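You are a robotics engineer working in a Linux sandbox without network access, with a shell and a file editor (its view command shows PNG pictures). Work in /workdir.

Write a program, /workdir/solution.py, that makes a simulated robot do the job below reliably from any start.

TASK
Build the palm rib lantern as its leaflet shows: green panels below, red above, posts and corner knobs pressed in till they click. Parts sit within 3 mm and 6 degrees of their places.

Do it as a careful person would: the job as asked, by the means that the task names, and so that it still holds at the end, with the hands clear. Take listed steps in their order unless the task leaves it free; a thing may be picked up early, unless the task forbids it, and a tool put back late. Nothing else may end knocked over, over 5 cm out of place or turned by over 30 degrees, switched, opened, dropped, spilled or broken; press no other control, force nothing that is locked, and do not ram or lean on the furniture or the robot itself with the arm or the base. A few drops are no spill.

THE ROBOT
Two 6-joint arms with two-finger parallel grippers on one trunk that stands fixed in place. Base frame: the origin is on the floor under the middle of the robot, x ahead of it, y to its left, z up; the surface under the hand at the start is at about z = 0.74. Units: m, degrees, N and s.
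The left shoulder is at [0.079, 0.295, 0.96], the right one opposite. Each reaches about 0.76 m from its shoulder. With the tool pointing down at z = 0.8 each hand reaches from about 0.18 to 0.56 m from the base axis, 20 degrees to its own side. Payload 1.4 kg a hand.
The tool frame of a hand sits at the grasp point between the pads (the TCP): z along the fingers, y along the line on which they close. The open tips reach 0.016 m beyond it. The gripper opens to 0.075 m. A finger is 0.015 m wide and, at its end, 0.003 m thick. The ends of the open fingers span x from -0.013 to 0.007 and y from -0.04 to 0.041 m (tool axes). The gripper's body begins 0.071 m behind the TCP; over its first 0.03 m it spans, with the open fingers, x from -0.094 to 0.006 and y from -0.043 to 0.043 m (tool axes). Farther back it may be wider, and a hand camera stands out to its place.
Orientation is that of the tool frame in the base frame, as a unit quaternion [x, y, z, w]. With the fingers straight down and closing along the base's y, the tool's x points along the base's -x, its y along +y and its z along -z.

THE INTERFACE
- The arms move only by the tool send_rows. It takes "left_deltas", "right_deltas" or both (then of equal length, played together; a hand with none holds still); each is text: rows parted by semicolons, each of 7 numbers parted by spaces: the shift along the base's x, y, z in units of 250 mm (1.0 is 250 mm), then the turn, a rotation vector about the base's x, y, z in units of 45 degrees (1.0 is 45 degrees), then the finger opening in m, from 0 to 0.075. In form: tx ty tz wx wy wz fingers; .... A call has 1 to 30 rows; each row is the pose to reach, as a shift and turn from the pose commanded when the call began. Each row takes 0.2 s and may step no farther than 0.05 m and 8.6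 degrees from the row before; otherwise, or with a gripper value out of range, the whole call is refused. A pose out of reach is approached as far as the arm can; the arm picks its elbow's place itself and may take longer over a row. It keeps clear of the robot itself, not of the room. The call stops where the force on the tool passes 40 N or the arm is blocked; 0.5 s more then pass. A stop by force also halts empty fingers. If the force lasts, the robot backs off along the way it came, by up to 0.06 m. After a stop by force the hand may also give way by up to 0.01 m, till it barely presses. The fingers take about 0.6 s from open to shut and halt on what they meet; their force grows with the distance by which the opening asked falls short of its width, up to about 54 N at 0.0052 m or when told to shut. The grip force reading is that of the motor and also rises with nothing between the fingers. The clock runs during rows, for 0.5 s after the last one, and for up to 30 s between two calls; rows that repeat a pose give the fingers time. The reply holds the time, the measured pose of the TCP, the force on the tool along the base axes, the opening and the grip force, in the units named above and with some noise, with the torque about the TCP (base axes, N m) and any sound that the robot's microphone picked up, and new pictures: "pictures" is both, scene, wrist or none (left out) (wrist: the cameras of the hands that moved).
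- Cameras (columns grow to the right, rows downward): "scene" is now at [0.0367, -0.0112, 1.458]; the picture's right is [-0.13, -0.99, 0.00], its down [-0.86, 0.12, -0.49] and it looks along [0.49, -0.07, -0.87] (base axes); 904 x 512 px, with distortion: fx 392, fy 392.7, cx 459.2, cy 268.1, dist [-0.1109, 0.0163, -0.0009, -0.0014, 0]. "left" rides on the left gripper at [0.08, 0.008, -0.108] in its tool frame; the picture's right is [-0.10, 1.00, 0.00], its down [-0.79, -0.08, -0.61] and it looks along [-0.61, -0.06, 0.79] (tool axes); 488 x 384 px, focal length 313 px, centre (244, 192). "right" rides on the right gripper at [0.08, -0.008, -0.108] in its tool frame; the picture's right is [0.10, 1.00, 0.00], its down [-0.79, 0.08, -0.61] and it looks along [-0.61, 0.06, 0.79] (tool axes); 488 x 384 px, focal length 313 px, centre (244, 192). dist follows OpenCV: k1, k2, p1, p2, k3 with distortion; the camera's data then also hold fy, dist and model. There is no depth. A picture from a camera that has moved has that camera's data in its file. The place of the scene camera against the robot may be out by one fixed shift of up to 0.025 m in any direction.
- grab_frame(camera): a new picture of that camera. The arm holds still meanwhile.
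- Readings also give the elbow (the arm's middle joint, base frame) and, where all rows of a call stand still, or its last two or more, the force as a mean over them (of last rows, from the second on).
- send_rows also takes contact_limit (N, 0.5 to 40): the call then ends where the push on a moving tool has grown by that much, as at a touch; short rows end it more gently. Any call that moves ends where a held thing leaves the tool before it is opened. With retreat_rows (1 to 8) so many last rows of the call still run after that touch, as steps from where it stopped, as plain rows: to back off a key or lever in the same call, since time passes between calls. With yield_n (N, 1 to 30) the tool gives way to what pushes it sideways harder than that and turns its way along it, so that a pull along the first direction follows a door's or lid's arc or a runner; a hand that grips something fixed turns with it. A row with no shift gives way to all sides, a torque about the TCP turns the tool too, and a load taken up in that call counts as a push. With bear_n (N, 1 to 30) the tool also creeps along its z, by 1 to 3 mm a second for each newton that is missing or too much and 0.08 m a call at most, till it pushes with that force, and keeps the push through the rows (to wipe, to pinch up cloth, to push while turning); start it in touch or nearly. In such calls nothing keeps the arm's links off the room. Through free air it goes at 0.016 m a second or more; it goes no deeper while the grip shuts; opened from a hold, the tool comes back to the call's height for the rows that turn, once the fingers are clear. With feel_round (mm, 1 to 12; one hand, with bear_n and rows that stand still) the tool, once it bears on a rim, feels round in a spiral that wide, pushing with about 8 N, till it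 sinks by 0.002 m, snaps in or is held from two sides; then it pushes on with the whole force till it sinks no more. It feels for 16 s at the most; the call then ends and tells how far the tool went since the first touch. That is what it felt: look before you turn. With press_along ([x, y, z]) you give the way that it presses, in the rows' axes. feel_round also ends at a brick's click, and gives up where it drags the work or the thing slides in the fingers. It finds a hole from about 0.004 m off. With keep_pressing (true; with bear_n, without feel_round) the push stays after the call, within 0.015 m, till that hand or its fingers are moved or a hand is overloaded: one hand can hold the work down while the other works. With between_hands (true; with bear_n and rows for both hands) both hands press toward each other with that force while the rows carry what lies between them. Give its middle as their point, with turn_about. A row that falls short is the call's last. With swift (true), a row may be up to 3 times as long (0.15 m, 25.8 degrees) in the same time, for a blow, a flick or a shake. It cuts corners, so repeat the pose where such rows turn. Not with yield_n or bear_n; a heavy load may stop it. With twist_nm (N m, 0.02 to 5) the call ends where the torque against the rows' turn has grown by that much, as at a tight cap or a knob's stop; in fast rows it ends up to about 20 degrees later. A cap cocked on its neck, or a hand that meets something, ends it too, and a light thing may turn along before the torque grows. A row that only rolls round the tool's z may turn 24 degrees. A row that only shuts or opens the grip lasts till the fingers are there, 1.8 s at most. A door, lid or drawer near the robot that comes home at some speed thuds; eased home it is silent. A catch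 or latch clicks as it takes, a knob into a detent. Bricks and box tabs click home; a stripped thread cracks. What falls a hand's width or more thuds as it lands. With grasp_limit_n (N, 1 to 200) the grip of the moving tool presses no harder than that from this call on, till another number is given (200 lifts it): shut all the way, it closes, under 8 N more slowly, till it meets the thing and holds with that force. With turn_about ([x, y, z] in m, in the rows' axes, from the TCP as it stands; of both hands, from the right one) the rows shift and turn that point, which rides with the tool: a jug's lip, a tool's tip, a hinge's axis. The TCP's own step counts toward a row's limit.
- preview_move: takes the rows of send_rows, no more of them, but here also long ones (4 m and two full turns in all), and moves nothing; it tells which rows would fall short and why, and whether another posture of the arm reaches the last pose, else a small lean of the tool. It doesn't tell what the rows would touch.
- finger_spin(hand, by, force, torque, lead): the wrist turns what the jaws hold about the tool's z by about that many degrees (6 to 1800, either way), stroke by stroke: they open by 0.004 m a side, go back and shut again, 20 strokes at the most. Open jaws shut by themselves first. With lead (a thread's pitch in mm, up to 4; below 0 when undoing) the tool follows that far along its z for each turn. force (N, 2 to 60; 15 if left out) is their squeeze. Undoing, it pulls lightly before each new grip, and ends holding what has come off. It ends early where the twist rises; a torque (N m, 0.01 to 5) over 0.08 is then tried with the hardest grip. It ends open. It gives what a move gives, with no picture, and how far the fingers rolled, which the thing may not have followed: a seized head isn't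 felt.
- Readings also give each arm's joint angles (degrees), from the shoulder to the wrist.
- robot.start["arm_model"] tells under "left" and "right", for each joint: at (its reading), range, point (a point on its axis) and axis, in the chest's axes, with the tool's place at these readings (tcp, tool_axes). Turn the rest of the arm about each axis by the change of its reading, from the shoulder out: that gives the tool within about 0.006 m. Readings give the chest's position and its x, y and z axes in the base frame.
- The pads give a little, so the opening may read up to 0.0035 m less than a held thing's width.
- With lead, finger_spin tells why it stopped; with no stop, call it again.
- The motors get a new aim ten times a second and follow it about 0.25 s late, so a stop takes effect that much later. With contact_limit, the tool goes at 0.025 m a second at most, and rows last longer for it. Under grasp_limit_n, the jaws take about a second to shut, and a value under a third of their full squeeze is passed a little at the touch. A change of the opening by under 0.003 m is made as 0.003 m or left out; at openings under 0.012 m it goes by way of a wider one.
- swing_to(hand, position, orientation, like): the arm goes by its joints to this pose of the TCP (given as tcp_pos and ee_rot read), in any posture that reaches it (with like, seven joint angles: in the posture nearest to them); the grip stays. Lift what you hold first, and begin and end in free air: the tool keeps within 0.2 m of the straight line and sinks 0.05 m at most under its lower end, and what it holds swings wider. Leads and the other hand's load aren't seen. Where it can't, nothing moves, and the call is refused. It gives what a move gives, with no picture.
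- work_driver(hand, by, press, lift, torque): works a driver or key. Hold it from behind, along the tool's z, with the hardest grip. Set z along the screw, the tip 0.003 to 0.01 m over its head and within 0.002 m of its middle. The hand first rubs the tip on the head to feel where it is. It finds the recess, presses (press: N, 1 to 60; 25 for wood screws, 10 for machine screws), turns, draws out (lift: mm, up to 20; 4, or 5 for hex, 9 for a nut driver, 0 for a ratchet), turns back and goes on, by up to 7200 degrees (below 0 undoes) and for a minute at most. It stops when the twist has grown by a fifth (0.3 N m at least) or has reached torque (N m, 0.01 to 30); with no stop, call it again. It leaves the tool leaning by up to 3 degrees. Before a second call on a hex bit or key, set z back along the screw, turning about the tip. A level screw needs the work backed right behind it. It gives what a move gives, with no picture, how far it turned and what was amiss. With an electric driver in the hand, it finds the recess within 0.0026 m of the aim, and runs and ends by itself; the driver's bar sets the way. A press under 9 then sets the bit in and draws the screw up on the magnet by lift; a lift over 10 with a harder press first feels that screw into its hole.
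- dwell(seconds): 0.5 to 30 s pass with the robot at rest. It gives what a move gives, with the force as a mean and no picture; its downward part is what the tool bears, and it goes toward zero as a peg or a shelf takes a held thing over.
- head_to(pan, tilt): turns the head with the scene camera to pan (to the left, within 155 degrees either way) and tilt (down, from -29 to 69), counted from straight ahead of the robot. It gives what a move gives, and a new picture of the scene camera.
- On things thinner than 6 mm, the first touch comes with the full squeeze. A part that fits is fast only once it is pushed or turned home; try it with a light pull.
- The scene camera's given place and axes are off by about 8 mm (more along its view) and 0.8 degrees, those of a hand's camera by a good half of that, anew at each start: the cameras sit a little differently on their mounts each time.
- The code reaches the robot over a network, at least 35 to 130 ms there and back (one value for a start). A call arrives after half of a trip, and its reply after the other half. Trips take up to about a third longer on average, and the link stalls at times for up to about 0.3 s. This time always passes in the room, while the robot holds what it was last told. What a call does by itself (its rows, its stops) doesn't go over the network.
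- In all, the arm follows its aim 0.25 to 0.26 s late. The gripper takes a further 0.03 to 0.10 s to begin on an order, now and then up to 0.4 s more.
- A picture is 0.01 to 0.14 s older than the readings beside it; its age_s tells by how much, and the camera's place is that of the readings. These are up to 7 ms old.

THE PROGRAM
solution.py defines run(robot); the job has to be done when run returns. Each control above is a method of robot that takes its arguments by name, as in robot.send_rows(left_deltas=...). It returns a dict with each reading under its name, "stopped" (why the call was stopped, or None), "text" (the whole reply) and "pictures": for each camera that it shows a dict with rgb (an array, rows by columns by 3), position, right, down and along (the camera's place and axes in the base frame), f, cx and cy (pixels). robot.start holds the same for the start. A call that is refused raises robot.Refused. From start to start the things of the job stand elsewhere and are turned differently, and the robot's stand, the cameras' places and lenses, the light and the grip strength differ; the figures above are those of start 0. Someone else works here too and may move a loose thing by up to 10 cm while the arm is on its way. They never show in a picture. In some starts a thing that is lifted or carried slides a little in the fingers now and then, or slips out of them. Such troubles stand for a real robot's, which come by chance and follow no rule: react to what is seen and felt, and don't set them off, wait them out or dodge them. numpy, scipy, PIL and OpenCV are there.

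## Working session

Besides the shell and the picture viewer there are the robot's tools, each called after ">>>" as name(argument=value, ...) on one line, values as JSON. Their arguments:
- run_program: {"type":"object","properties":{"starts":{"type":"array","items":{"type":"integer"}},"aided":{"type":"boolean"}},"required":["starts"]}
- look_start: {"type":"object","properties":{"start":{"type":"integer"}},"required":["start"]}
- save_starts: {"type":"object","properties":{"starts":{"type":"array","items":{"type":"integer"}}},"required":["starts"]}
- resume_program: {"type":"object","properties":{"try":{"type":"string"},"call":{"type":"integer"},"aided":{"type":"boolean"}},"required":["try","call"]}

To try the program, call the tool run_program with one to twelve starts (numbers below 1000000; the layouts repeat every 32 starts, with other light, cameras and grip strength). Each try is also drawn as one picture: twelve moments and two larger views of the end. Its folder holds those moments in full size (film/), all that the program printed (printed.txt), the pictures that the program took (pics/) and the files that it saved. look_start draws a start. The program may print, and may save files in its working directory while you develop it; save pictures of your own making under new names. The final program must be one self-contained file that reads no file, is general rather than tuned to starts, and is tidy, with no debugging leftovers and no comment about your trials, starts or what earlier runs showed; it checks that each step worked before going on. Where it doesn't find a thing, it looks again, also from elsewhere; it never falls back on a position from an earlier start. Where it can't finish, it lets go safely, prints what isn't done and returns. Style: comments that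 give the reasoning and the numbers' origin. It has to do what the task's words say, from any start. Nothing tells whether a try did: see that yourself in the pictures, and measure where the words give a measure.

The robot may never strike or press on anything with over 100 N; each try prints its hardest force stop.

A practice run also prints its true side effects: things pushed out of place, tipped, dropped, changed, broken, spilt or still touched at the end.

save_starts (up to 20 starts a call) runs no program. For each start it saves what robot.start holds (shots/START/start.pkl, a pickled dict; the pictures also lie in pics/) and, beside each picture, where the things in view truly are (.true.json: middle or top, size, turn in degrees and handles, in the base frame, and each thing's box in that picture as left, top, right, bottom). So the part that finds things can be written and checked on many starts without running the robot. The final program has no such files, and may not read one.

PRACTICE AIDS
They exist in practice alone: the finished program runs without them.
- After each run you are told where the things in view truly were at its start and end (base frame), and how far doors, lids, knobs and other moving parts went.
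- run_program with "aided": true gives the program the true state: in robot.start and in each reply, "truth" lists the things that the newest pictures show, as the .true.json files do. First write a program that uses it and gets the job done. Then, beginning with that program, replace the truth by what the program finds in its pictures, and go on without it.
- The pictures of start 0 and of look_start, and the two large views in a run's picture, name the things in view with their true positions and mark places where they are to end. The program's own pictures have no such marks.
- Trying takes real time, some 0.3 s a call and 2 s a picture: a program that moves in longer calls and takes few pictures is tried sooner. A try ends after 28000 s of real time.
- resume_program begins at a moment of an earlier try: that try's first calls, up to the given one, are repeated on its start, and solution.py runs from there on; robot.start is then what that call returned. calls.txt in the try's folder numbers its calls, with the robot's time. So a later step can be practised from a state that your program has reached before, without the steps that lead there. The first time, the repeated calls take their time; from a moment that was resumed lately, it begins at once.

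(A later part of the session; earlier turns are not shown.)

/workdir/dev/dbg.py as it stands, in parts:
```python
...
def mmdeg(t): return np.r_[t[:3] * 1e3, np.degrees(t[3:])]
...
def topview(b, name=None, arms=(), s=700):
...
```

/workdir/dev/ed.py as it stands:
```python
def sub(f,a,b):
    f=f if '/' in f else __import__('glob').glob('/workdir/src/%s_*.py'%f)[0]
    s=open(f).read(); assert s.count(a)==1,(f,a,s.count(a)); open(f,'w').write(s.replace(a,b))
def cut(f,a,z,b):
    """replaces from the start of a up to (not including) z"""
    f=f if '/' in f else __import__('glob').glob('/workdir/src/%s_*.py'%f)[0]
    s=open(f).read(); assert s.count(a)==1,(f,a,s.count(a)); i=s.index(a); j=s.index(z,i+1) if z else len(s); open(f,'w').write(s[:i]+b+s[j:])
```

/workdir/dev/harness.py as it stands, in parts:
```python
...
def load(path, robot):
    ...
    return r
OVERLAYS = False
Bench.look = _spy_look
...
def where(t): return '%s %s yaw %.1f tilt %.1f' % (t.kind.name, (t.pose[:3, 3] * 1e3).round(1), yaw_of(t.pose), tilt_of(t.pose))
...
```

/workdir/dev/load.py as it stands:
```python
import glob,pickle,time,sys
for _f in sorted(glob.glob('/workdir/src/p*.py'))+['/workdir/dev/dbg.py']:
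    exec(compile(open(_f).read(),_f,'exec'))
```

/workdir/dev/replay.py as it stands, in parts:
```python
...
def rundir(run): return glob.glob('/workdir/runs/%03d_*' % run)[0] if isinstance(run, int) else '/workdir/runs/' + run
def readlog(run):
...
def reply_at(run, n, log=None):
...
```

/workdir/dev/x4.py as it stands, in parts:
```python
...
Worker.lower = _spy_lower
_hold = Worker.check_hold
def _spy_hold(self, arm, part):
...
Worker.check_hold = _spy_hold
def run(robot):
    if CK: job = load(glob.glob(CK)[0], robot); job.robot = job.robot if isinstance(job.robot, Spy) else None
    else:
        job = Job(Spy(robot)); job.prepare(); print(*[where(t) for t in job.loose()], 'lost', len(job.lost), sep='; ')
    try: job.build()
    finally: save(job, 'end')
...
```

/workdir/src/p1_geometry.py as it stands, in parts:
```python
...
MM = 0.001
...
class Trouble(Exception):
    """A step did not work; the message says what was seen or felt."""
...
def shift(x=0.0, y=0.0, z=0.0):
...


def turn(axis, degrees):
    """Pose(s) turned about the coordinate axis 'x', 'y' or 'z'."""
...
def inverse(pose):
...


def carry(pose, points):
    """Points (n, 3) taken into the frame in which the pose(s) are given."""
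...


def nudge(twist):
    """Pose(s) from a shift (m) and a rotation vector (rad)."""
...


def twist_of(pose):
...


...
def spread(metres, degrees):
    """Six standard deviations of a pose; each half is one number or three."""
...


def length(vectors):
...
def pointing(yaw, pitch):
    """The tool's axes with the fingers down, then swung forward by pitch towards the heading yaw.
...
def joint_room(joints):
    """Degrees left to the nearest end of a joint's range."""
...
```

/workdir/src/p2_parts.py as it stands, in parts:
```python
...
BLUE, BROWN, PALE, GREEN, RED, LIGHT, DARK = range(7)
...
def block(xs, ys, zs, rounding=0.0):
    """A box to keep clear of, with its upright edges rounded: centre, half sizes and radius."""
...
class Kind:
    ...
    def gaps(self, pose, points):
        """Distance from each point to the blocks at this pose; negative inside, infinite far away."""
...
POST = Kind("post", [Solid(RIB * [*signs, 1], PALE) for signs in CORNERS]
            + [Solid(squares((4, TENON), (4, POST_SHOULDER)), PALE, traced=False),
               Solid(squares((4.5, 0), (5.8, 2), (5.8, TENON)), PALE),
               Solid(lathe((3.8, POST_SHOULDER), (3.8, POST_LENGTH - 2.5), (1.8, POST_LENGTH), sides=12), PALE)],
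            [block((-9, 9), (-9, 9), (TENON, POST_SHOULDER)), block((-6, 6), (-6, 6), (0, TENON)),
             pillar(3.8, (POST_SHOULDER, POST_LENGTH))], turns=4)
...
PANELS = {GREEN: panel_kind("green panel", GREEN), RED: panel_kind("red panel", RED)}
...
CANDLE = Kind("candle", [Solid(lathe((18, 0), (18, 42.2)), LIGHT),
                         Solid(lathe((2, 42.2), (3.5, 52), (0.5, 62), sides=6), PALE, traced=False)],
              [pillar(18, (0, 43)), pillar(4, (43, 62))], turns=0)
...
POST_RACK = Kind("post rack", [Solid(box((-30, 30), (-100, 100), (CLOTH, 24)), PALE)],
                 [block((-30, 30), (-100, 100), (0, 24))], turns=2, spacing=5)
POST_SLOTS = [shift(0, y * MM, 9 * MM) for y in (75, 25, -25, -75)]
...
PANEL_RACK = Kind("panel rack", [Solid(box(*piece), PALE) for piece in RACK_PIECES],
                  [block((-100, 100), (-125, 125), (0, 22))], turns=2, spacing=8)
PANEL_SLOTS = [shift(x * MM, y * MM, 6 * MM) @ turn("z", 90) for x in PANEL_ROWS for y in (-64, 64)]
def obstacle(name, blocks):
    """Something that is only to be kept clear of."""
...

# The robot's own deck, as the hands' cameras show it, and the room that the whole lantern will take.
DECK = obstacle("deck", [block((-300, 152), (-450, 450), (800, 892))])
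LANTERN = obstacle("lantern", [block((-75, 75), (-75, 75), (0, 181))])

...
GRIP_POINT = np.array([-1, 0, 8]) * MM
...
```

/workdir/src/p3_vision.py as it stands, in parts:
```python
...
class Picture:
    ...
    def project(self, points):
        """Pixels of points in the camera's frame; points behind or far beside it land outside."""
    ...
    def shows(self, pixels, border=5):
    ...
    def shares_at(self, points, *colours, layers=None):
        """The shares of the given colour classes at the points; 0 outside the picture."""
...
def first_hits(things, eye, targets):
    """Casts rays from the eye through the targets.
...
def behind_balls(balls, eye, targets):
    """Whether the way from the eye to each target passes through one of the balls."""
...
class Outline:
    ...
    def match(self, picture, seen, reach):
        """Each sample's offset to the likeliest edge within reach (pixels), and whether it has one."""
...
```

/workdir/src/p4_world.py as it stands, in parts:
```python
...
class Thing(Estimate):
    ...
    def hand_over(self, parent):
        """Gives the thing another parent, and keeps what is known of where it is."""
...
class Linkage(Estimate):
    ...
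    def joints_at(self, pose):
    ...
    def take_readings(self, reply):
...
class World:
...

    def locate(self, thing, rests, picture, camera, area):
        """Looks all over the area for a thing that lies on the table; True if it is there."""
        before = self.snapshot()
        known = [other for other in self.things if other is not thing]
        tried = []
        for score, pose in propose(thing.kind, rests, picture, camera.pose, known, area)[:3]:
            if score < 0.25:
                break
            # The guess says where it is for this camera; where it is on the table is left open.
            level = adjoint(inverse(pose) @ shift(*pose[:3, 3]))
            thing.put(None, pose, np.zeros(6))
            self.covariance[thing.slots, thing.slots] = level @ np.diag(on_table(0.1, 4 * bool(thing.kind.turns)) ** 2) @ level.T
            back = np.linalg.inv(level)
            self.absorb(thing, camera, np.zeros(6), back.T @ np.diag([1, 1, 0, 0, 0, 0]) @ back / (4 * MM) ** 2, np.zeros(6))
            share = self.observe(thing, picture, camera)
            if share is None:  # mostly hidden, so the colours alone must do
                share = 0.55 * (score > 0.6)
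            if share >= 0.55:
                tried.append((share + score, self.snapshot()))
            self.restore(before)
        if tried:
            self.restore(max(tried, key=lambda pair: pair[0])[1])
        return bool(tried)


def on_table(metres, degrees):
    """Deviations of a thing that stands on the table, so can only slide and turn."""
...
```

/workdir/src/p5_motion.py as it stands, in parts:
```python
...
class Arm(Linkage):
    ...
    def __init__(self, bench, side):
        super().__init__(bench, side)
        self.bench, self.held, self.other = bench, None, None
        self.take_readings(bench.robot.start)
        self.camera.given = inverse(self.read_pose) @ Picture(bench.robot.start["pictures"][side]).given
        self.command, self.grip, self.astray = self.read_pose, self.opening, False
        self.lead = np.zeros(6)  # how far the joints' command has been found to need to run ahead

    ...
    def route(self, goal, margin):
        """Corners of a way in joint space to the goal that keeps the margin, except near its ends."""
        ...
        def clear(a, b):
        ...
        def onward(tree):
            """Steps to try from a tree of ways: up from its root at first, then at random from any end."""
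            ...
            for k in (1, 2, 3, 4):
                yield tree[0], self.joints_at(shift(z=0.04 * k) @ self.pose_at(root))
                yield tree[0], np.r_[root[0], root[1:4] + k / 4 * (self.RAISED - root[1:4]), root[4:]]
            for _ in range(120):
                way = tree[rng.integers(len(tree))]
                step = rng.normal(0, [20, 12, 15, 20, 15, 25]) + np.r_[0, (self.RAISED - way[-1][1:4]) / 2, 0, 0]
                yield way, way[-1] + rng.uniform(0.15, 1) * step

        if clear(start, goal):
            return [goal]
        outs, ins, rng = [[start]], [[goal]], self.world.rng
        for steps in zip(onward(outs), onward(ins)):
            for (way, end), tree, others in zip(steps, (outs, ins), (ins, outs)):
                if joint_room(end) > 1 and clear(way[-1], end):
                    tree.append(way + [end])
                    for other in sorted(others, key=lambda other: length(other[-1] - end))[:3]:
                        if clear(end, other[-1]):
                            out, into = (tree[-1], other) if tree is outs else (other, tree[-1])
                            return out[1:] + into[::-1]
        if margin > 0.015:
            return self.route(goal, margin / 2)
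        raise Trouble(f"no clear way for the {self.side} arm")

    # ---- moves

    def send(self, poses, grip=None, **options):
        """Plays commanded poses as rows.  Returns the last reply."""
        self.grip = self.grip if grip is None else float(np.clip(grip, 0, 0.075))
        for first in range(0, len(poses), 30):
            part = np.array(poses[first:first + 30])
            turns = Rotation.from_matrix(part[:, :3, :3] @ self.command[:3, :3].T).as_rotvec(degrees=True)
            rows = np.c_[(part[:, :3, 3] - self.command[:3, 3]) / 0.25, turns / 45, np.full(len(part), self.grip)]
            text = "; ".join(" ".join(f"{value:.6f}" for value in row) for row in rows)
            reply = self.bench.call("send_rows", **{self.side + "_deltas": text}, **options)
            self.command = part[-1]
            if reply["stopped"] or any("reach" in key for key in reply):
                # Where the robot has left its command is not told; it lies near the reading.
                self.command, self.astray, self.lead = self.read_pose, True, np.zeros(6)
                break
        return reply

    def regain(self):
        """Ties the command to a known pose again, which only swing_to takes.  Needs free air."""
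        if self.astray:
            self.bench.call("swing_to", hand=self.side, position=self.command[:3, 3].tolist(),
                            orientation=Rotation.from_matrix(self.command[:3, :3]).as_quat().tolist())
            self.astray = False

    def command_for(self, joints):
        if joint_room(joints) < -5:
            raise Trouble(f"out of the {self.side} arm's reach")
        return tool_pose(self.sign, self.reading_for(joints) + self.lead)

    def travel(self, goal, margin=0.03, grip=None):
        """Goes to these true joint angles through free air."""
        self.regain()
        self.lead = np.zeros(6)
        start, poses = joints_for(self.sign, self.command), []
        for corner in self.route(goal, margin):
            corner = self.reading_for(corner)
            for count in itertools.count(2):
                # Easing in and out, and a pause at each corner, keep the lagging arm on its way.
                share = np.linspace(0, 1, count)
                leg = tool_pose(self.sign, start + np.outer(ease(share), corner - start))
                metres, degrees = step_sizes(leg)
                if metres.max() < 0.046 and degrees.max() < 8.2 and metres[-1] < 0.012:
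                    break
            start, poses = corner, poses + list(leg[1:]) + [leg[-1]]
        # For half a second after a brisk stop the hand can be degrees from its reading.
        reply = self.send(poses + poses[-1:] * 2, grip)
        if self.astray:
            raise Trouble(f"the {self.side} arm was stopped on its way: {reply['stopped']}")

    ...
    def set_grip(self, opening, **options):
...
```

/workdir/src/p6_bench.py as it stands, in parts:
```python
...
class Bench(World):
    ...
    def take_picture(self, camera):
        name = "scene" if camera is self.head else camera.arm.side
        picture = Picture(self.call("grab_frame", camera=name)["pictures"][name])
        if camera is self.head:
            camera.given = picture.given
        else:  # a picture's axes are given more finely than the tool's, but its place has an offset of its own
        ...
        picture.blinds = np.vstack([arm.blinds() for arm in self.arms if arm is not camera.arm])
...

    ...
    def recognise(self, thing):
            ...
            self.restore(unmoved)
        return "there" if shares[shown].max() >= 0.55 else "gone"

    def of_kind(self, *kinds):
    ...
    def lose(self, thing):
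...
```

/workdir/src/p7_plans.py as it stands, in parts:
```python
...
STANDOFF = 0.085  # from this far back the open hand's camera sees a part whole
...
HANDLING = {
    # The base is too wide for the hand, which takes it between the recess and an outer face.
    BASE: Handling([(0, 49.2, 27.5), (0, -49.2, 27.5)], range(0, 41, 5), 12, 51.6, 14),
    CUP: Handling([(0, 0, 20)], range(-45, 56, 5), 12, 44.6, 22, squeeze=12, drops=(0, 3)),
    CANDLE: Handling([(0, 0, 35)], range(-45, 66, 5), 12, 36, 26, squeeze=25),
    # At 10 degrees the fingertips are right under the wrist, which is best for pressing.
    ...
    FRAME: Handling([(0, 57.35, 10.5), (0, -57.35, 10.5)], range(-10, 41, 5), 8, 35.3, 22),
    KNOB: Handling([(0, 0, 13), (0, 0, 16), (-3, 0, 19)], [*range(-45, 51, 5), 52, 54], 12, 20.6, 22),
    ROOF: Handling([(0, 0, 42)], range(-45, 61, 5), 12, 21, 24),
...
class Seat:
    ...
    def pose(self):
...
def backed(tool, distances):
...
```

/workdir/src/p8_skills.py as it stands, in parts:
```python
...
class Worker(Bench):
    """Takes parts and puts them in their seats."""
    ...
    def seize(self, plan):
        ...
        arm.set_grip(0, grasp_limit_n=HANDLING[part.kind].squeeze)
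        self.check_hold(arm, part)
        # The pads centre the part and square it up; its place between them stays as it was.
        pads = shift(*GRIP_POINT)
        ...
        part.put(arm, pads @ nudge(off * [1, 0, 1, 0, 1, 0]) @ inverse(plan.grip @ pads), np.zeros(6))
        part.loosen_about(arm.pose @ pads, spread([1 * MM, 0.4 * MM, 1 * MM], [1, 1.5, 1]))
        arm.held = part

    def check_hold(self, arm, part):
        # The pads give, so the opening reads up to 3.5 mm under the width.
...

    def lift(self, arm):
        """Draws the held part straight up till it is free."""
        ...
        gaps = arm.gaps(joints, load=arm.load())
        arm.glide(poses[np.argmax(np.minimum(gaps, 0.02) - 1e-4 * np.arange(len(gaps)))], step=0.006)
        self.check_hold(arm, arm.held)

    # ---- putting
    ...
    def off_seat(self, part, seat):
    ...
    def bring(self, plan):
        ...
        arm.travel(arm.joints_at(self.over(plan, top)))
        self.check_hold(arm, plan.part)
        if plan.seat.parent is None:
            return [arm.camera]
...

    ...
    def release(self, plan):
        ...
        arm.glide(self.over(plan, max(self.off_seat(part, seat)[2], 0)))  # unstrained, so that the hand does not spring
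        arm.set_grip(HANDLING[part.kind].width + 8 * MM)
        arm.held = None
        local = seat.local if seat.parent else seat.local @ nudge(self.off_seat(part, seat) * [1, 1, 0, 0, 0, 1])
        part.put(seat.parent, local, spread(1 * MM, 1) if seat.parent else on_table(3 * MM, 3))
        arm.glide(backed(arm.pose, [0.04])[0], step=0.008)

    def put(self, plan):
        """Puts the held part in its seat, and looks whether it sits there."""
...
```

```bash
cd /workdir; ls runs/029_start15 | grep -v ck_ | head -30; tail -25 runs/029_start15/dev.txt | cut -c1-260; echo; tail -30 runs/029_start13/dev.txt | cut -c1-260; cat dev/dry.py | head -80; cat dev/dryall.sh dev/ov.py dev/replay.py
```

```text
calls.txt
dev.txt
film
film.png
log.pkl
pics
printed.txt
solution.py
  look #815 right | knob [0.93] [-1.7  1.9  0.4  0.1 -0.1 -0.1]
  look #817 right | knob [0.92] [ 0.2 -0.3  0.2  0.  -0.1 -0.1]
  look #819 right | knob [0.93] [-0.  -0.1  0.   0.1 -0.   0.1]
     hold #822 F [-2.66, 0.73, 0.59] op 19.6 gf 55.0
     hold #823 F [-0.42, 0.38, -1.18] op 19.6 gf 55.0
     hold #825 F [0.53, -0.13, 0.54] op 19.6 gf 55.1
     hold #826 F [0.0, -0.41, 0.72] op 19.6 gf 54.9
  look #827 right left | knob [0.86, None] [ 0.6 -0.2  1.6  0.3 -0.   0. ] | base [0.94, 0.97] [ 0.   0.1  0.2 -0.   0.  -0.1]
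     hold #830 F [-0.2, -1.5, -0.9] op 19.6 gf 55.5
  look #831 right left | knob [0.86, 0.47, 0.92, None] [-0.1  0.   0.2 -0.1 -0.3  0. ] | base [0.85, 0.97] [-0.3 -0.5  0.1 -0.1  0.1 -0.2]
     lower #834 to 8.0 push 0.0 circle 0 -> [-0.53 -0.95  6.29  0.41  0.14  0.11] F [1.3, 2.8, 0.9] op 19.6 gf 55.0
     lower #835 to 0.0 push 0.0 circle 0 -> [-0.33 -0.36  2.6   0.02 -0.16 -0.12] F [-0.7, 0.6, 0.9] op 19.6 gf 54.6
     lower #836 to 0.0 push 2.5 circle 0 -> [-0.23 -0.27  2.11  0.19 -0.14 -0.11] F [1.6, 4.0, 4.5] op 19.6 gf 55.2
   #838 send_rows {'heard': 'snap'}
  look #842 right left | base [0.9, 0.97] [-0.2  0.3  0.1  0.   0.1 -0. ] | knob [0.99, 0.47, 0.99, 0.42] [ 0.   0.2  0.8 -0.   0.2 -0. ]
   done, off seat [-0.22  0.12  0.65 -0.13  0.15  0.03]
== #847 t=2482 real=2395 wait=2283 cpu=95 roof right cost 0.2 pitch 15 drop 0 from 335,-194 to 352,-41
  look #849 right | roof [0.92] [-1.   1.2  0.3  0.2  0.2 -0.1]
  look #851 right | roof [0.94] [-0.1  0.3  0.2  0.1  0.  -0.2]
  look #853 right | roof [0.93] [ 0.1  0.4  0.2  0.1  0.  -0. ]
     hold #855 F [-0.28, -0.13, 0.31] op 20.4 gf 55.0
     hold #856 F [-0.32, 0.38, -2.79] op 20.4 gf 55.0
   #857 send_rows {'stopped': 'stopped in row 6 (right hand): the held thing left the tool; the commanded pose is now the measured one'}
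Trouble: the right arm was stopped on its way: stopped in row 6 (right hand): the held thing left the tool; the commanded pose is now the measured one.
     hold #858 F [-0.74, -0.21, -1.2] op 0.0 gf 39.9

  look #842 right | knob [1.0] [ 0.4 -0.3 -0.1 -0.  -0.1 -0. ]
  look #844 right | knob [0.97] [-0.1 -0.2  0.  -0.1  0.1 -0.1]
     hold #846 F [-2.05, 1.17, 0.18] op 19.8 gf 52.9
     hold #847 F [-0.3, 0.17, -1.52] op 19.8 gf 53.0
     hold #849 F [-0.41, -1.27, -0.15] op 19.8 gf 53.7
     hold #850 F [-0.7, -1.06, -0.12] op 19.8 gf 53.3
  look #851 right left | knob [1.0, None] [-0.1 -0.2  1.3 -0.3  0.2 -0. ] | base [0.91, 0.98] [ 0.7 -0.5  0.3 -0.1 -0.2 -0.2]
     hold #854 F [-0.4, -0.6, 0.1] op 19.8 gf 53.0
  look #855 right left | knob [0.99, 0.77] [-0.   0.1 -0.2 -0.5  0.5  0. ] | base [0.83, 0.95] [ 0.3 -0.6 -0.1 -0.1 -0.1 -0.1]
     lower #861 to 8.0 push 0.0 circle 0 -> [-0.6  -0.87  7.51 -0.03 -0.02  0.01] F [0.8, 1.0, 1.3] op 19.8 gf 53.1
     lower #862 to 0.0 push 0.0 circle 0 -> [-0.48 -0.34  1.92  0.03 -0.37  0.15] F [2.4, 3.9, 2.5] op 19.8 gf 53.2
     lower #863 to 0.0 push 2.5 circle 0 -> [-1.28 -0.03  1.48 -0.18 -0.06  0.1 ] F [0.4, 1.0, 1.2] op 19.8 gf 52.7
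   #865 send_rows {'heard': 'snap'}
  look #869 right left | base [1.0, 0.99] [-0.  -0.3  0.2 -0.1 -0.1  0. ] | knob [0.85, 0.66, 0.98, 0.61] [-0.7 -0.2  0.4 -0.1  0.2  0. ]
   done, off seat [-0.49 -0.26  0.47  0.04  0.21  0.  ]
== #874 t=2504 real=2365 wait=2285 cpu=62 roof right cost 0.4 pitch 15 drop 0 from 439,-400 to 339,7
  look #876 right | roof [0.96] [ 0.1  0.2  0.3  0.1 -0.1  0. ]
  look #878 right | roof [0.96] [ 0.3  0.   0.2  0.  -0.1 -0.1]
  look #880 right | roof [0.94] [ 0.4 -0.   0.1 -0.1 -0.1 -0. ]
     hold #882 F [-0.96, 0.45, 0.34] op 20.5 gf 53.2
     hold #883 F [0.06, -0.06, -2.04] op 20.5 gf 52.8
     hold #885 F [-1.71, -1.57, -1.39] op 20.5 gf 53.0
   #887 send_rows {'left hand out of reach, approached as far as the arm can': "row 6 (row 6: the arm would meet the robot's body; short by 0.008 m and 2.0 degrees)"}
Trouble: the left arm was stopped on its way: None.
     hold #888 F [-2.64, -3.19, -2.72] op 20.5 gf 53.5
   #890 send_rows {'left hand out of reach, approached as far as the arm can': "row 1 (row 1: the arm would meet the robot's body; short by 0.007 m and 2.0 degrees)"}
Trouble: the left arm was stopped on its way: None.
     hold #891 F [-3.26, -3.16, -2.97] op 20.5 gf 52.7
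   #893 send_rows {'left hand out of reach, approached as far as the arm can': "row 4 (row 4: the arm would meet the robot's body; short by 0.011 m and 2.0 degrees)"}
Trouble: the left arm was stopped on its way: None.
# offline dry run of the plans on saved layouts: dry.py n...
exec(open('/workdir/dev/replay.py').read())
def offline(n):
    path='/tmp/lay%d.pkl'%n; o=pickle.load(open(glob.glob('/workdir/runs/00[89]_start%d/log.pkl'%n)[0],'rb'))[-1][4]
    class R: start=pickle.load(open('/workdir/shots/%d/start.pkl'%n,'rb')); Refused=Exception
    b=Job(Spy(R)); b.call=lambda name,**k:{'pictures':{'scene':o['pictures']['scene']}}
    for a in b.arms: a.read=a.reading_for(a.PARKED); a.correct(np.zeros(30)); a.read_pose=a.command=tool_pose(a.sign,a.read)
    b.survey(); b.base,=b.of_kind(BASE)
    tr=[t for t in o['truth'] if t['name']=='lantern base'][0]; d=shift(*(np.array(tr['centre'][:2])-b.base.pose[:2,3]))
    for t in b.parts:
        if t.parent is None and t not in b.lost: t.local=d@t.local
    b.head.error=inverse(b.head.given)@d@b.head.pose; b.fence(b.overview)
    b.steps=leaflet_steps(b.base); return b
def tell(p): return '%s%s:%.1f/%d%s'%(p.part.kind.name[:3],p.arm.side[0].upper(),p.cost,round(np.degrees(np.arccos(-p.grip[2,2]))),'/d%d'%round(p.drop*1e3) if p.drop else '')+('' if p.goal.parent else '>%d,%d'%tuple(p.goal.pose[:2,3]*1e3))
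def fake(b,p):
    p.part.put(p.seat.parent,p.seat.local,np.zeros(6))
    if p.goal.parent: b.fitted[p.goal]=p.part
if __name__=='__main__':
  for n in map(int,sys.argv[1:]):
    b=offline(n); out=[]; t0=time.time()
    try:
        spot=b.work_spot()
        for k in range(8):
            p=b.next_for_base(spot)
            if not p: break
            out.append(tell(p)); fake(b,p)
        for kind,seats in b.steps:
            for k in range(8):
                free=[s for s in seats if s not in b.fitted]
                if not free or not [t for t in b.of_kind(kind) if t not in b.lost and t not in b.fitted.values()]: break
                try: p=b.next_for(kind,free)
                except Trouble as e: out.append('!!%s %s'%(e,[(t.pose[:2,3]*1e3).round().tolist() for t in b.of_kind(kind) if t not in b.lost and t not in b.fitted.values()])); break
                out.append(tell(p)); fake(b,p)
    except Trouble as e: out.append('!!%s'%e)
    topview(b,'/tmp/top%d.png'%n); print(n,'%.0fs'%(time.time()-t0),*out,flush=True)
#!/bin/bash
cd /workdir; export OMP_NUM_THREADS=1 OPENBLAS_NUM_THREADS=1
python3 dev/dry.py 0 1 2 3 4 5 6 7 > /tmp/d1.txt 2>&1 &
python3 dev/dry.py 8 9 10 11 14 16 28 29 > /tmp/d2.txt 2>&1; wait; cat /tmp/d1.txt /tmp/d2.txt
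# ov.py run n... : overlays after redoing the looks that begin at these calls
exec(open('/workdir/dev/replay.py').read())
_obs=World.observe; _sh={}
def _o(self,t,*a,**k):
    r=_obs(self,t,*a,**k); _sh.setdefault(t,[]).append(r if r is None else round(float(r),2)); return r
World.observe=_o
ims=[]; run=sys.argv[1]
for n in sys.argv[2:]:
    if '_' in n: run=n; continue
    b,cams,w=relook(run,int(n)); _sh.clear()
    try: r=b.look(cams,*w)
    except Exception as e: r=repr(e)
    print(n,r,[(t.kind.name,_sh.get(t)) for t in w])
    ims+=[overlay(b,p,c) for p,c in b.shots]
sheet(ims,2,'/tmp/m.png')
# offline: exec this; readlog(run), relook(run, n) -> bench, camera, wanted, picture as at look #n
exec(open('/workdir/dev/load.py').read())
exec(open('/workdir/dev/harness.py').read().split('_look = Bench.look')[0]); exec('def where' + open('/workdir/dev/harness.py').read().split('def where')[1])
def rundir(run): return glob.glob('/workdir/runs/%03d_*' % run)[0] if isinstance(run, int) else '/workdir/runs/' + run
def readlog(run):
    out = {}
    with open(rundir(run) + '/log.pkl', 'rb') as f:
        while True:
            try: e = pickle.load(f); out[e[0]] = e[1:]
            except EOFError: return out
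class Fake:
    start = None; Refused = Exception
def reply_at(run, n, log=None):
    log = log or readlog(run); o = log[n][2]
    k = sum(1 for m in log if m < n and log[m][2].get('pictures'))
    fs = sorted([f for f in glob.glob(rundir(run) + '/pics/*.png') if not os.path.basename(f).startswith('000_')], key=lambda f: int(os.path.basename(f).split('_')[0]))
    fs = fs[-sum(1 for m in log if log[m][2].get('pictures')):]
    for c, d in (o.get('pictures') or {}).items():
        assert c in fs[k]; d['rgb'] = cv2.imread(fs[k])[..., ::-1].copy()
    return o
def relook(run, n):
    """bench, cameras, wanted as before the look whose first picture is call n"""
    b = load(rundir(run) + '/ck_%04d_look.pkl' % (n - 1), Fake); log = readlog(run); k = [n]
    def call(name, **kw):
        o = reply_at(run, k[0], log); k[0] += 1
        for a in b.arms:
            if a.side + '_tcp_pos' in o: a.take_readings(o)
        return o
    b.call = call
    return (b,) + b.asked
```

View /workdir/start0/pics/000_scene.png

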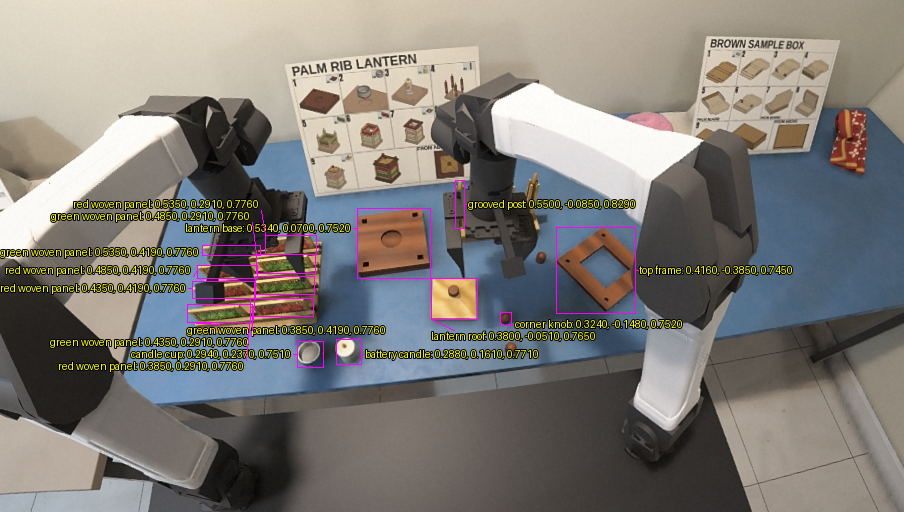

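```bash
cd /workdir; export OMP_NUM_THREADS=1 OPENBLAS_NUM_THREADS=1; grep -v "^  cal\|     hold\|     lower" runs/029_start14/dev.txt | cut -c1-220 | tail -30; ls runs/029_start14 | grep step | tr '\n' ' '; cat dev/load.py; grep -n "^def " dev/dbg.py
echo; for s in 2 12 13 14 15 17; do grep "look #" runs/029_start$s/dev.txt | grep -v "right left\|left right" | grep -o "| [a-z ]* \[[^]]*\] \(False\|None\)" ; done | sort | uniq -c
```

```text
  look #77 left | base [0.97] [ 0.2 -0.2 -0.1  0.  -0.   0. ]
  look #84 left | base [1.0] [ 4.3  3.4 -0.2 -0.   0.   0.8]
   done, off seat [ 8.46  3.66 -0.03 -0.01  0.02  1.53]
  lost: ['cup']
  lost: ['cup']
  look #90 right
  look #92 right
Trouble: no cup can be reached.
== #94 t=273 real=236 wait=192 cpu=26 cup right cost 10.2 pitch 30 drop 0 from 194,74 to 360,-179
  look #97 right | cup [0.8] [-0.7 -0.7 -0.3 -0.2  0.  -0.1]
  look #99 right | cup [0.96] [-0.9  0.5  0.   0.   0.1  0.1]
  look #101 right | cup [0.98] [-0.2  0.1 -0.2 -0.   0.1  0.1]
  look #108 right | cup [0.96] [-1.   0.1  1.3 -0.5 -0.5 -0.1]
  look #111 right | cup [1.0] [ 0.3 -0.2 -0.1 -0.8 -0.9 -0.1]
  look #118 right | cup [1.0] [ 0.1  0.3 -0.1  0.  -0.  -0.1]
   done, off seat [-0.38  0.35  0.02 -0.    0.    0.01]
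== #121 t=351 real=294 wait=248 cpu=28 cup right cost 0.4 pitch 15 drop 3 from 359,-180 to 328,48
  look #123 right | cup [0.96] [-0.3 -0.6  0.  -0.1 -0.   0.1]
  look #125 right | cup [0.91] [ 0.5 -0.4  0.2  0.1 -0.1 -0.1]
  look #127 right | cup [0.97] [ 0.3 -0.2  0.1  0.1 -0.  -0.1]
  look #132 right left | cup [0.8, 0.54, 0.79, 0.49] [ 0.1 -0.8 -0.3 -0.1  0.2 -0.1] | base [1.0, 1.0] [-0.3  0.4  0.1  0.   0.1 -0. ]
  look #137 right left | cup [0.88, 0.78] [-0.   0.7  0.5  0.3 -0.1 -0.1] | base [1.0, 1.0] [ 0.2  0.1  0.   0.1  0.  -0.1]
  look #146 right left | base [1.0, 0.99] [-0.9  0.3 -0.1 -0.   0.1  0. ] | cup [0.98, 0.99] [ 0.2  0.4  0.1  0.4 -0.2  0.1]
   done, off seat [-0.72 -0.03  0.21  0.32 -0.17  0.05]
Trouble: no candle can be reached.
Trouble: no candle can be reached.
Trouble: no candle can be reached.
Trouble: no candle can be reached.
Trouble: no candle can be reached.
Trouble: no candle can be reached.
ck_0041_step.pkl ck_0069_step.pkl ck_0084_step.pkl ck_0086_step.pkl ck_0092_step.pkl ck_0118_step.pkl ck_0147_step.pkl ck_0151_step.pkl ck_0152_step.pkl ck_0153_step.pkl ck_0154_step.pkl ck_0155_step.pkl ck_0156_step.pkl import glob,pickle,time,sys
for _f in sorted(glob.glob('/workdir/src/p*.py'))+['/workdir/dev/dbg.py']:
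    exec(compile(open(_f).read(),_f,'exec'))
5:def overlay(world, picture, camera, things=None, s=2, flip=None, match=True):
19:def sheet(ims, cols, name):
24:def mmdeg(t): return np.r_[t[:3] * 1e3, np.degrees(t[3:])]
25:def picdata(path):
28:def topview(b, name=None, arms=(), s=700):

      1 | cup [0.0, 0.3, 0.0, 0.29] False
      1 | green panel [0.51, 0.52, 0.5, 0.56] False
      1 | knob [0.0, 0.34, 0.0, None] False
```

```bash
cd /workdir; python3 - <<'E'
import re,glob,collections
import numpy as np
D=collections.defaultdict(list)
for f in sorted(glob.glob('runs/029_start*/dev.txt')):
    k=9
    for l in open(f):
        if l.startswith('=='): k=0
        m=re.match(r'  look #(\d+) (left|right) \| ([a-z ]+) (\[[^]]*\])',l)
        if m and k<3:
            v=eval(m.group(4)); D[m.group(3),k].append(v[-1] if len(v)==1 else max(x or 0 for x in v[len(v)//2:])); k+=1
for key in sorted(D):
    v=np.array([x for x in D[key] if x is not None]); print(key,len(D[key]),len(v),np.sort(v)[:6], np.median(v))
E
```

```text
('base', 0) 6 6 [1. 1. 1. 1. 1. 1.] 1.0
('base', 1) 6 6 [1. 1. 1. 1. 1. 1.] 1.0
('base', 2) 6 6 [0.97 1.   1.   1.   1.   1.  ] 1.0
('candle', 0) 6 6 [0.98 0.99 0.99 1.   1.   1.  ] 0.995
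('candle', 1) 6 6 [0.96 0.96 0.98 0.98 1.   1.  ] 0.98
('candle', 2) 6 6 [0.95 0.97 0.97 0.98 0.98 1.  ] 0.975
('cup', 0) 8 8 [0.8  0.96 0.99 0.99 1.   1.  ] 0.995
('cup', 1) 8 8 [0.29 0.9  0.91 0.91 0.96 0.96] 0.935
('cup', 2) 7 7 [0.78 0.88 0.91 0.93 0.94 0.97] 0.93
('green panel', 0) 21 21 [0.7  0.83 0.86 0.86 0.9  0.91] 0.94
('green panel', 1) 21 21 [0.69 0.72 0.75 0.77 0.8  0.8 ] 0.93
('green panel', 2) 21 21 [0.56 0.62 0.67 0.68 0.71 0.72] 0.89
('knob', 0) 30 30 [0.84 0.93 0.94 0.94 0.95 0.96] 1.0
('knob', 1) 30 30 [0.   0.86 0.9  0.92 0.94 0.95] 0.99
('knob', 2) 29 29 [0.81 0.87 0.87 0.87 0.88 0.91] 0.97
('post', 0) 20 20 [0.75 0.8  0.98 0.98 0.99 0.99] 0.99
('post', 1) 20 20 [0.77 0.83 0.85 0.95 0.95 0.95] 0.98
('post', 2) 20 20 [0.84 0.85 0.85 0.87 0.9  0.9 ] 0.94
('red panel', 0) 20 20 [0.86 0.87 0.87 0.88 0.88 0.89] 0.915
('red panel', 1) 20 20 [0.72 0.76 0.84 0.84 0.84 0.9 ] 0.93
('red panel', 2) 20 20 [0.77 0.79 0.81 0.83 0.85 0.87] 0.91
('roof', 0) 7 7 [0.92 0.93 0.93 0.95 0.95 0.96] 0.95
('roof', 1) 7 7 [0.91 0.92 0.94 0.94 0.95 0.96] 0.94
('roof', 2) 7 7 [0.93 0.93 0.93 0.94 0.94 0.95] 0.94
('top frame', 0) 5 5 [0.99 1.   1.   1.   1.  ] 1.0
('top frame', 1) 5 5 [0.97 1.   1.   1.   1.  ] 1.0
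('top frame', 2) 5 5 [0.98 0.98 0.98 0.99 0.99] 0.98
```

```bash
cd /workdir; export OMP_NUM_THREADS=1 OPENBLAS_NUM_THREADS=1; cat > /tmp/c.py <<'E'
exec(open('/workdir/dev/replay.py').read())
b=load('/workdir/runs/029_start14/ck_0151_step.pkl',Fake)
topview(b,'/tmp/top.png')
c,=b.of_kind(CANDLE); print(where(c)); a=b.arms[0]
print('stand',mmdeg(twist_of(a.stand)),'offs',a.errors[:6].round(1))
H=HANDLING[CANDLE]
res=[]
for yaw in range(0,360,10):
  for p in range(-45,66,5):
   for lean in (0,):
    T=c.pose@turn('z',yaw)@shift(z=.035)@pointing(0,p)@turn('x',lean)@shift(*-GRIP_POINT)
    path=backed(T,np.linspace(0,STANDOFF,5)); J=a.joints_at(path); room=joint_room(J)
    if room.min()>-10:
        g=a.gaps(J,H.opening,[c],others=a.PARKED)
        res.append((min(g.min()*1e3,room.min()),yaw,p,lean,(g*1e3).round(1),room.round(0),J[0].round(0)))
res.sort(key=lambda r:-r[0])
for r in res[:12]: print(*r)
E
python3 /tmp/c.py; cp runs/029_start14/pics/$(ls runs/029_start14/pics | grep scene.png | tail -1) /tmp/s.png; python3 -c "
import cv2,numpy as np
a=cv2.imread('/tmp/s.png');b=cv2.imread('/tmp/top.png');b=cv2.resize(b,None,fx=512/b.shape[0],fy=512/b.shape[0]);cv2.imwrite('/tmp/m.png',np.hstack([a,b]))"
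```

```text
candle [207.2 368.5 740. ] yaw 0.0 tilt 0.0
stand [20.29  4.54 -2.96  0.17 -1.08 -0.  ] offs [-0.3  1.3 -0.2  0.3 -0.4  2.7]
0.948562539341338 310 -15 0 [ 0.9 10.1 14.  18.  24.4] [26. 29. 31. 34. 34.] [ -0.  13. 149.  29. 101. -49.]
0.11072136064582944 70 -45 0 [ 0.1  3.1  9.8 17.3 27.6] [29. 24. 19. 14.  9.] [-47.  48. 117.  59.  75.  17.]
-0.02764536736082901 70 -35 0 [-0.   4.6 10.2 14.7 19.7] [38. 32. 27. 22. 17.] [-46.  38. 125.  50.  77.  21.]
-0.08837218070614078 300 -15 0 [-0.1  3.   6.2  9.3 16.5] [23. 25. 28. 31. 35.] [  3.  11. 152.  26. 102. -57.]
-0.25649456835310364 70 -30 0 [-0.3  3.7  7.7 11.7 16.8] [42. 36. 31. 26. 21.] [-45.  33. 129.  46.  78.  23.]
-0.5501600064118347 310 -20 0 [-0.6  9.4 19.1 24.1 29.2] [29. 32. 34. 37. 32.] [  3.  18. 146.  31. 104. -46.]
-0.6395133499215696 50 -20 0 [-0.6  9.4 19.1 24.1 29.2] [42. 41. 36. 31. 26.] [-34.  26. 133.  41.  85.  15.]
-0.6773955114769944 70 -40 0 [-0.7  2.6 10.3 17.6 24.9] [33. 28. 23. 18. 14.] [-46.  43. 121.  55.  76.  19.]
-1.5037781970361737 0 -30 0 [-1.5  0.3 11.2 28.9 42.7] [38. 33. 28. 23. 18.] [-14.  36. 124.  50.  97. -12.]
-1.5147035111778258 340 -20 0 [-1.5  9.5 24.1 38.5 49.1] [38. 41. 38. 33. 28.] [ -8.  24. 137.  38.  99. -26.]
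-1.699863274220001 330 -20 0 [-1.7  8.9 23.2 35.7 42.4] [36. 38. 40. 34. 29.] [ -4.  22. 139.  36. 101. -33.]
-1.8175311897230748 70 -25 0 [-1.8  1.6  5.   8.5 14.5] [42. 40. 35. 30. 25.] [-43.  28. 133.  42.  80.  25.]
```

View /tmp/m.png

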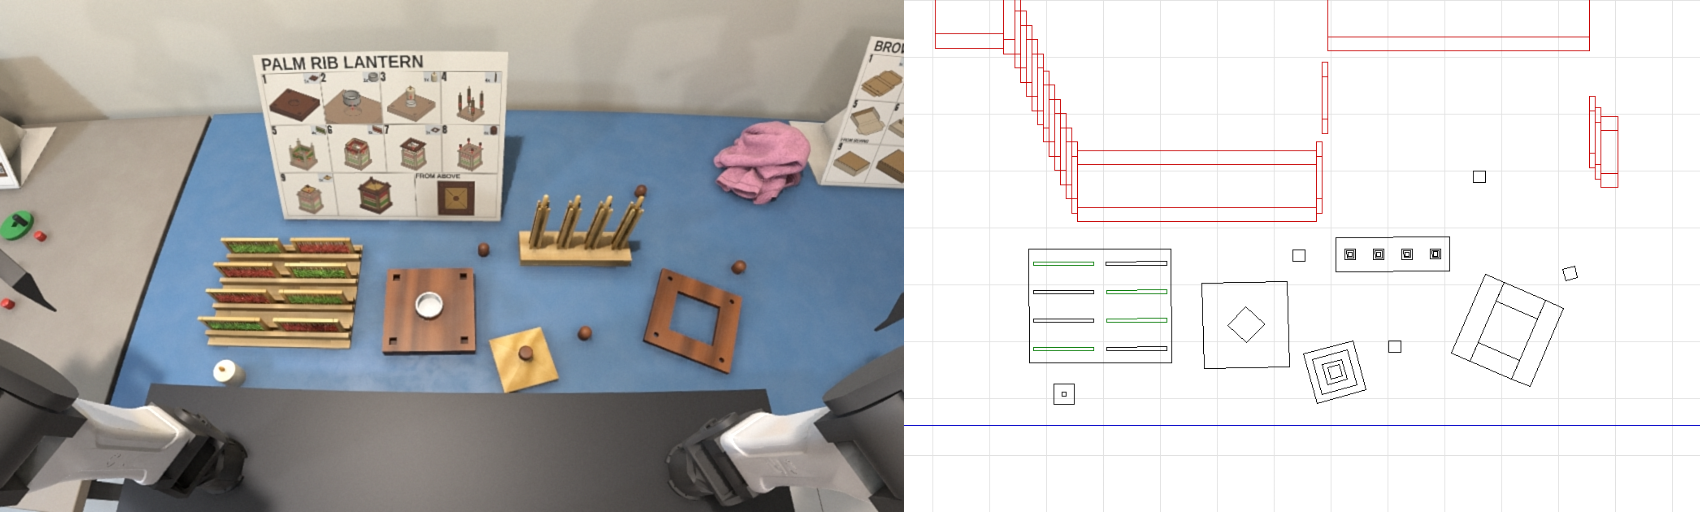

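```bash
cd /workdir; export OMP_NUM_THREADS=1 OPENBLAS_NUM_THREADS=1; cp -r src /tmp/src_029; cat > /tmp/e.py <<'E'
exec(open('/workdir/dev/ed.py').read())
sub('p2','''# The robot's own deck, as the hands' cameras show it, and the room that the whole lantern will take.
DECK = obstacle("deck", [block((-300, 152), (-450, 450), (800, 892))])
''','''# The robot's own deck with the head's mast and the arms' feet, and the room that the lantern will take.
DECK = obstacle("deck", [block((-300, 152), (-450, 450), (800, 892)), block((-150, 90), (-90, 90), (892, 1600))]
                + [block((15, 105), (y - 45, y + 45), (892, 1000), 45) for y in (-300, 300)])
''')
# routes: cut corners that are not needed
cut('p5','''        if clear(start, goal):
            return [goal]''','''    # ---- moves''','''        def straightened(corners):
            for k in range(len(corners) - 1, 1, -1):
                if clear(corners[0], corners[k]):
                    return [corners[k]] + straightened(corners[k:])
            return corners[1:2] and corners[1:2] + straightened(corners[1:])

        if clear(start, goal):
            return [goal]
        outs, ins, rng = [[start]], [[goal]], self.world.rng
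        for steps in zip(onward(outs), onward(ins)):
            for (way, end), tree, others in zip(steps, (outs, ins), (ins, outs)):
                if joint_room(end) > 1 and clear(way[-1], end):
                    tree.append(way + [end])
                    for other in sorted(others, key=lambda other: length(other[-1] - end))[:3]:
                        if clear(end, other[-1]):
                            out, into = (tree[-1], other) if tree is outs else (other, tree[-1])
                            return straightened(out + into[::-1])
        if margin > 0.015:
            return self.route(goal, margin / 2)
        raise Trouble(f"no clear way for the {self.side} arm")

''')
sub('p5','''                self.command, self.astray, self.lead = self.read_pose, True, np.zeros(6)
                break
        return reply
''','''                self.command, self.astray, self.lead = self.read_pose, True, np.zeros(6)
                self.other.astray |= bool(reply["stopped"])
                break
        self.check_hold()
        self.other.check_hold()
        return reply

    def check_hold(self):
        # The pads give, so the opening reads up to 3.5 mm under the width.
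        if self.held and not -4 * MM < self.opening - self.held_width < 2 * MM:
            part, self.held = self.held, None
            part.hand_over(None)
            self.bench.lose(part)
            raise Trouble(f"the fingers stand {self.opening / MM:.0f} mm apart, so do not hold the {part.kind.name}")
''')
sub('p5','self.bench, self.held, self.other = bench, None, None','self.bench, self.other, self.held, self.held_width = bench, None, None, 0.0')
sub('p5','''            raise Trouble(f"the {self.side} arm was stopped on its way: {reply['stopped']}")''','''            raise Trouble(f"the {self.side} arm did not get all the way ({reply['stopped'] or 'out of reach'})")''')
sub('p5','''            self.command = part[-1]
''','''            self.command = part[-1]
''')
sub('p8','''        self.check_hold(arm, part)
        # The pads centre''','''        # The pads centre''')
cut('p8','''        arm.held = part

    def check_hold''','''    def lift(self''','''        arm.held, arm.held_width = part, HANDLING[part.kind].width
        arm.check_hold()

''')
sub('p8','''step=0.006)
        self.check_hold(arm, arm.held)
''','''step=0.006)
''')
sub('p8','''        self.check_hold(arm, part)
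        part.loosen_about''','''        part.loosen_about''')
sub('p8','''        self.check_hold(arm, plan.part)
''','')
sub('p8','''        arm.set_grip(HANDLING[part.kind].width + 8 * MM)
        arm.held = None
        local = seat.local if seat.parent else seat.local @ nudge(self.off_seat(part, seat) * [1, 1, 0, 0, 0, 1])
        part.put(seat.parent, local, spread(1 * MM, 1) if seat.parent else on_table(3 * MM, 3))
''','''        local = seat.local if seat.parent else seat.local @ nudge(self.off_seat(part, seat) * [1, 1, 0, 0, 0, 1])
        part.put(seat.parent, local, spread(1 * MM, 1) if seat.parent else on_table(3 * MM, 3))
        arm.held = None
        arm.set_grip(arm.held_width + 8 * MM)
''')
sub('p6','''return "there" if shares[shown].max() >= 0.55 else "gone"''','''# Pale wood before pale wood shows half of its edges; an empty place shows a third at the most.
        return "there" if shares[shown].max() >= 0.4 else "gone"''')
sub('p7','squeeze=12, drops=(0, 3)),','squeeze=12, drops=(0, 3), leans=(0, 10, -10)),')
sub('p7','36, 26, squeeze=25),','36, 26, squeeze=25, leans=(0, 10, -10)),')
sub('p7','52, 54], 12, 20.6, 22),','52, 54], 12, 20.6, 22, leans=(0, 10, -10)),')
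sub('p4','''    def locate(self''','''    def evidence(self, thing, picture, camera):
        """How much more the picture's colours are as with the thing than as without it, from -1 to 1.

        None if it would make next to no difference.
        """
        cloud, eye = thing.kind.cloud, camera.pose[:3, 3]
        points = carry(thing.pose, cloud + 0.2 * (cloud.mean(0) - cloud))
        way, own, _ = first_hits([thing], eye, points)
        other_way, other, _ = first_hits([known for known in self.things if known is not thing], eye, points)
        other, seen = np.where(other < 0, BLUE, other), carry(inverse(camera.pose), points)
        tells = (way < other_way) & (own != other) & picture.shows(picture.project(seen))
        tells &= ~behind_balls(picture.blinds, eye, points)
        if tells.mean() < 0.1:
            return None
        with_it, without = picture.shares_at(seen[tells], own[tells], other[tells])
        return (with_it - without).mean()

    def locate(self''')
sub('dev/harness.py'.replace('dev','/workdir/dev'),'OVERLAYS = False','OVERLAYS = False') if 0 else None
cut('/workdir/dev/x4.py','_hold = Worker.check_hold','def run(robot)','')
E
python3 /tmp/e.py; cat > /tmp/c.py <<'E'
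exec(open('/workdir/dev/replay.py').read())
import collections
D=collections.defaultdict(list); N=collections.defaultdict(list)
for run in ['029_start%d'%k for k in (2,12,13,14,15,17)]:
    log=readlog(run)
    for f in sorted(glob.glob(rundir(run)+'/ck_*_step.pkl')):
        b=load(f,Fake); n=int(os.path.basename(f).split('_')[1])
        m=[k for k in log if k>n and log[k][0]=='grab_frame']
        if not m or log[m[0]][1]['camera']!='scene': continue
        o=reply_at(run,m[0],log)
        for a in b.arms: a.take_readings(o)
        b.call=lambda *a,**k:o
        pic=b.take_picture(b.head)
        for t in b.parts:
            if t in b.lost or isinstance(t.parent,Arm): continue
            e=b.evidence(t,pic,b.head); D[t.kind.name,t.parent.kind.name if t.parent else '-'].append(np.nan if e is None else e)
        # empty slots
        for rack,kind,slots in ((b.of_kind(PANEL_RACK)[0],PANELS[GREEN],PANEL_SLOTS),(b.of_kind(PANEL_RACK)[0],PANELS[RED],PANEL_SLOTS),(b.of_kind(POST_RACK)[0],POST,POST_SLOTS)):
            for s in slots:
                if all(length(t.pose[:3,3]-(rack.pose@s)[:3,3])>.01 for t in b.parts if t is not rack):
                    e=b.evidence(SimpleNamespace(kind=kind,pose=rack.pose@s),pic,b.head); N[kind.name].append(np.nan if e is None else e)
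for d in (D,N):
  for k in sorted(d):
    v=np.array(d[k]); w=v[~np.isnan(v)]; print(k,len(v),len(w),np.percentile(w,[0,2,10,50,90,100]).round(2) if len(w) else '')
E
python3 /tmp/c.py
```

```text
Traceback (most recent call last):
  File "/tmp/c.py", line 11, in <module>
    for a in b.arms: a.take_readings(o)
                     ~~~~~~~~~~~~~~~^^^
  File "/workdir/src/p4_world.py", line 131, in take_readings
    self.opening = reply[self.side + "_opening"]
                   ~~~~~^^^^^^^^^^^^^^^^^^^^^^^^
KeyError: 'left_opening'
```

```bash
cd /workdir; export OMP_NUM_THREADS=1 OPENBLAS_NUM_THREADS=1; python3 - <<'E'
s=open('/tmp/c.py').read()
s=s.replace("        for a in b.arms: a.take_readings(o)\n","        for a in b.arms: a.take_readings(log[max(k for k in log if k<m[0] and 'left_opening' in log[k][2])][2])\n")
open('/tmp/c.py','w').write(s)
E
python3 /tmp/c.py
```

```text
('base', '-') 177 174 [0.53 0.56 0.7  0.99 1.   1.  ]
('candle', '-') 48 48 [0.86 0.91 0.92 0.94 0.95 0.96]
('candle', 'base') 129 95 [0.44 0.48 0.58 0.88 0.97 0.98]
('cup', '-') 27 27 [-1.   -1.    0.93  0.99  1.    1.  ]
('cup', 'base') 146 95 [-0.55 -0.47 -0.4  -0.19  0.75  0.81]
('green panel', '-') 2 2 [-0.84 -0.84 -0.82 -0.73 -0.64 -0.61]
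('green panel', 'base') 340 259 [0.08 0.12 0.25 0.8  0.89 1.  ]
('green panel', 'panel rack') 362 362 [0.04 0.05 0.29 0.6  0.82 0.83]
('knob', '-') 618 604 [0.63 0.7  0.88 0.96 1.   1.  ]
('knob', 'base') 89 89 [0.91 0.93 0.94 1.   1.   1.  ]
('panel rack', '-') 177 177 [0.88 0.88 0.9  0.96 0.98 1.  ]
('post', 'base') 446 360 [-0.26  0.14  0.44  0.91  0.99  1.  ]
('post', 'post rack') 262 262 [0.92 0.93 0.94 0.97 0.99 1.  ]
('post rack', '-') 177 177 [0.98 0.99 0.99 1.   1.   1.  ]
('red panel', 'base') 234 146 [-0.65 -0.6  -0.53  0.3   0.57  0.95]
('red panel', 'panel rack') 474 474 [0.47 0.56 0.6  0.7  0.76 0.81]
('roof', '-') 174 174 [0.88 0.89 0.89 0.91 0.94 0.95]
('roof', 'base') 3 3 [0.82 0.82 0.82 0.85 0.86 0.87]
('top frame', '-') 136 136 [0.98 0.98 0.98 0.99 1.   1.  ]
('top frame', 'base') 41 41 [0.76 0.81 0.95 0.99 1.   1.  ]
green panel 576 576 [-1.   -1.   -1.   -0.97 -0.85  0.54]
post 446 446 [-1.   -1.   -1.   -0.98 -0.88 -0.83]
red panel 576 576 [-1.   -1.   -1.   -0.97 -0.85 -0.23]
```

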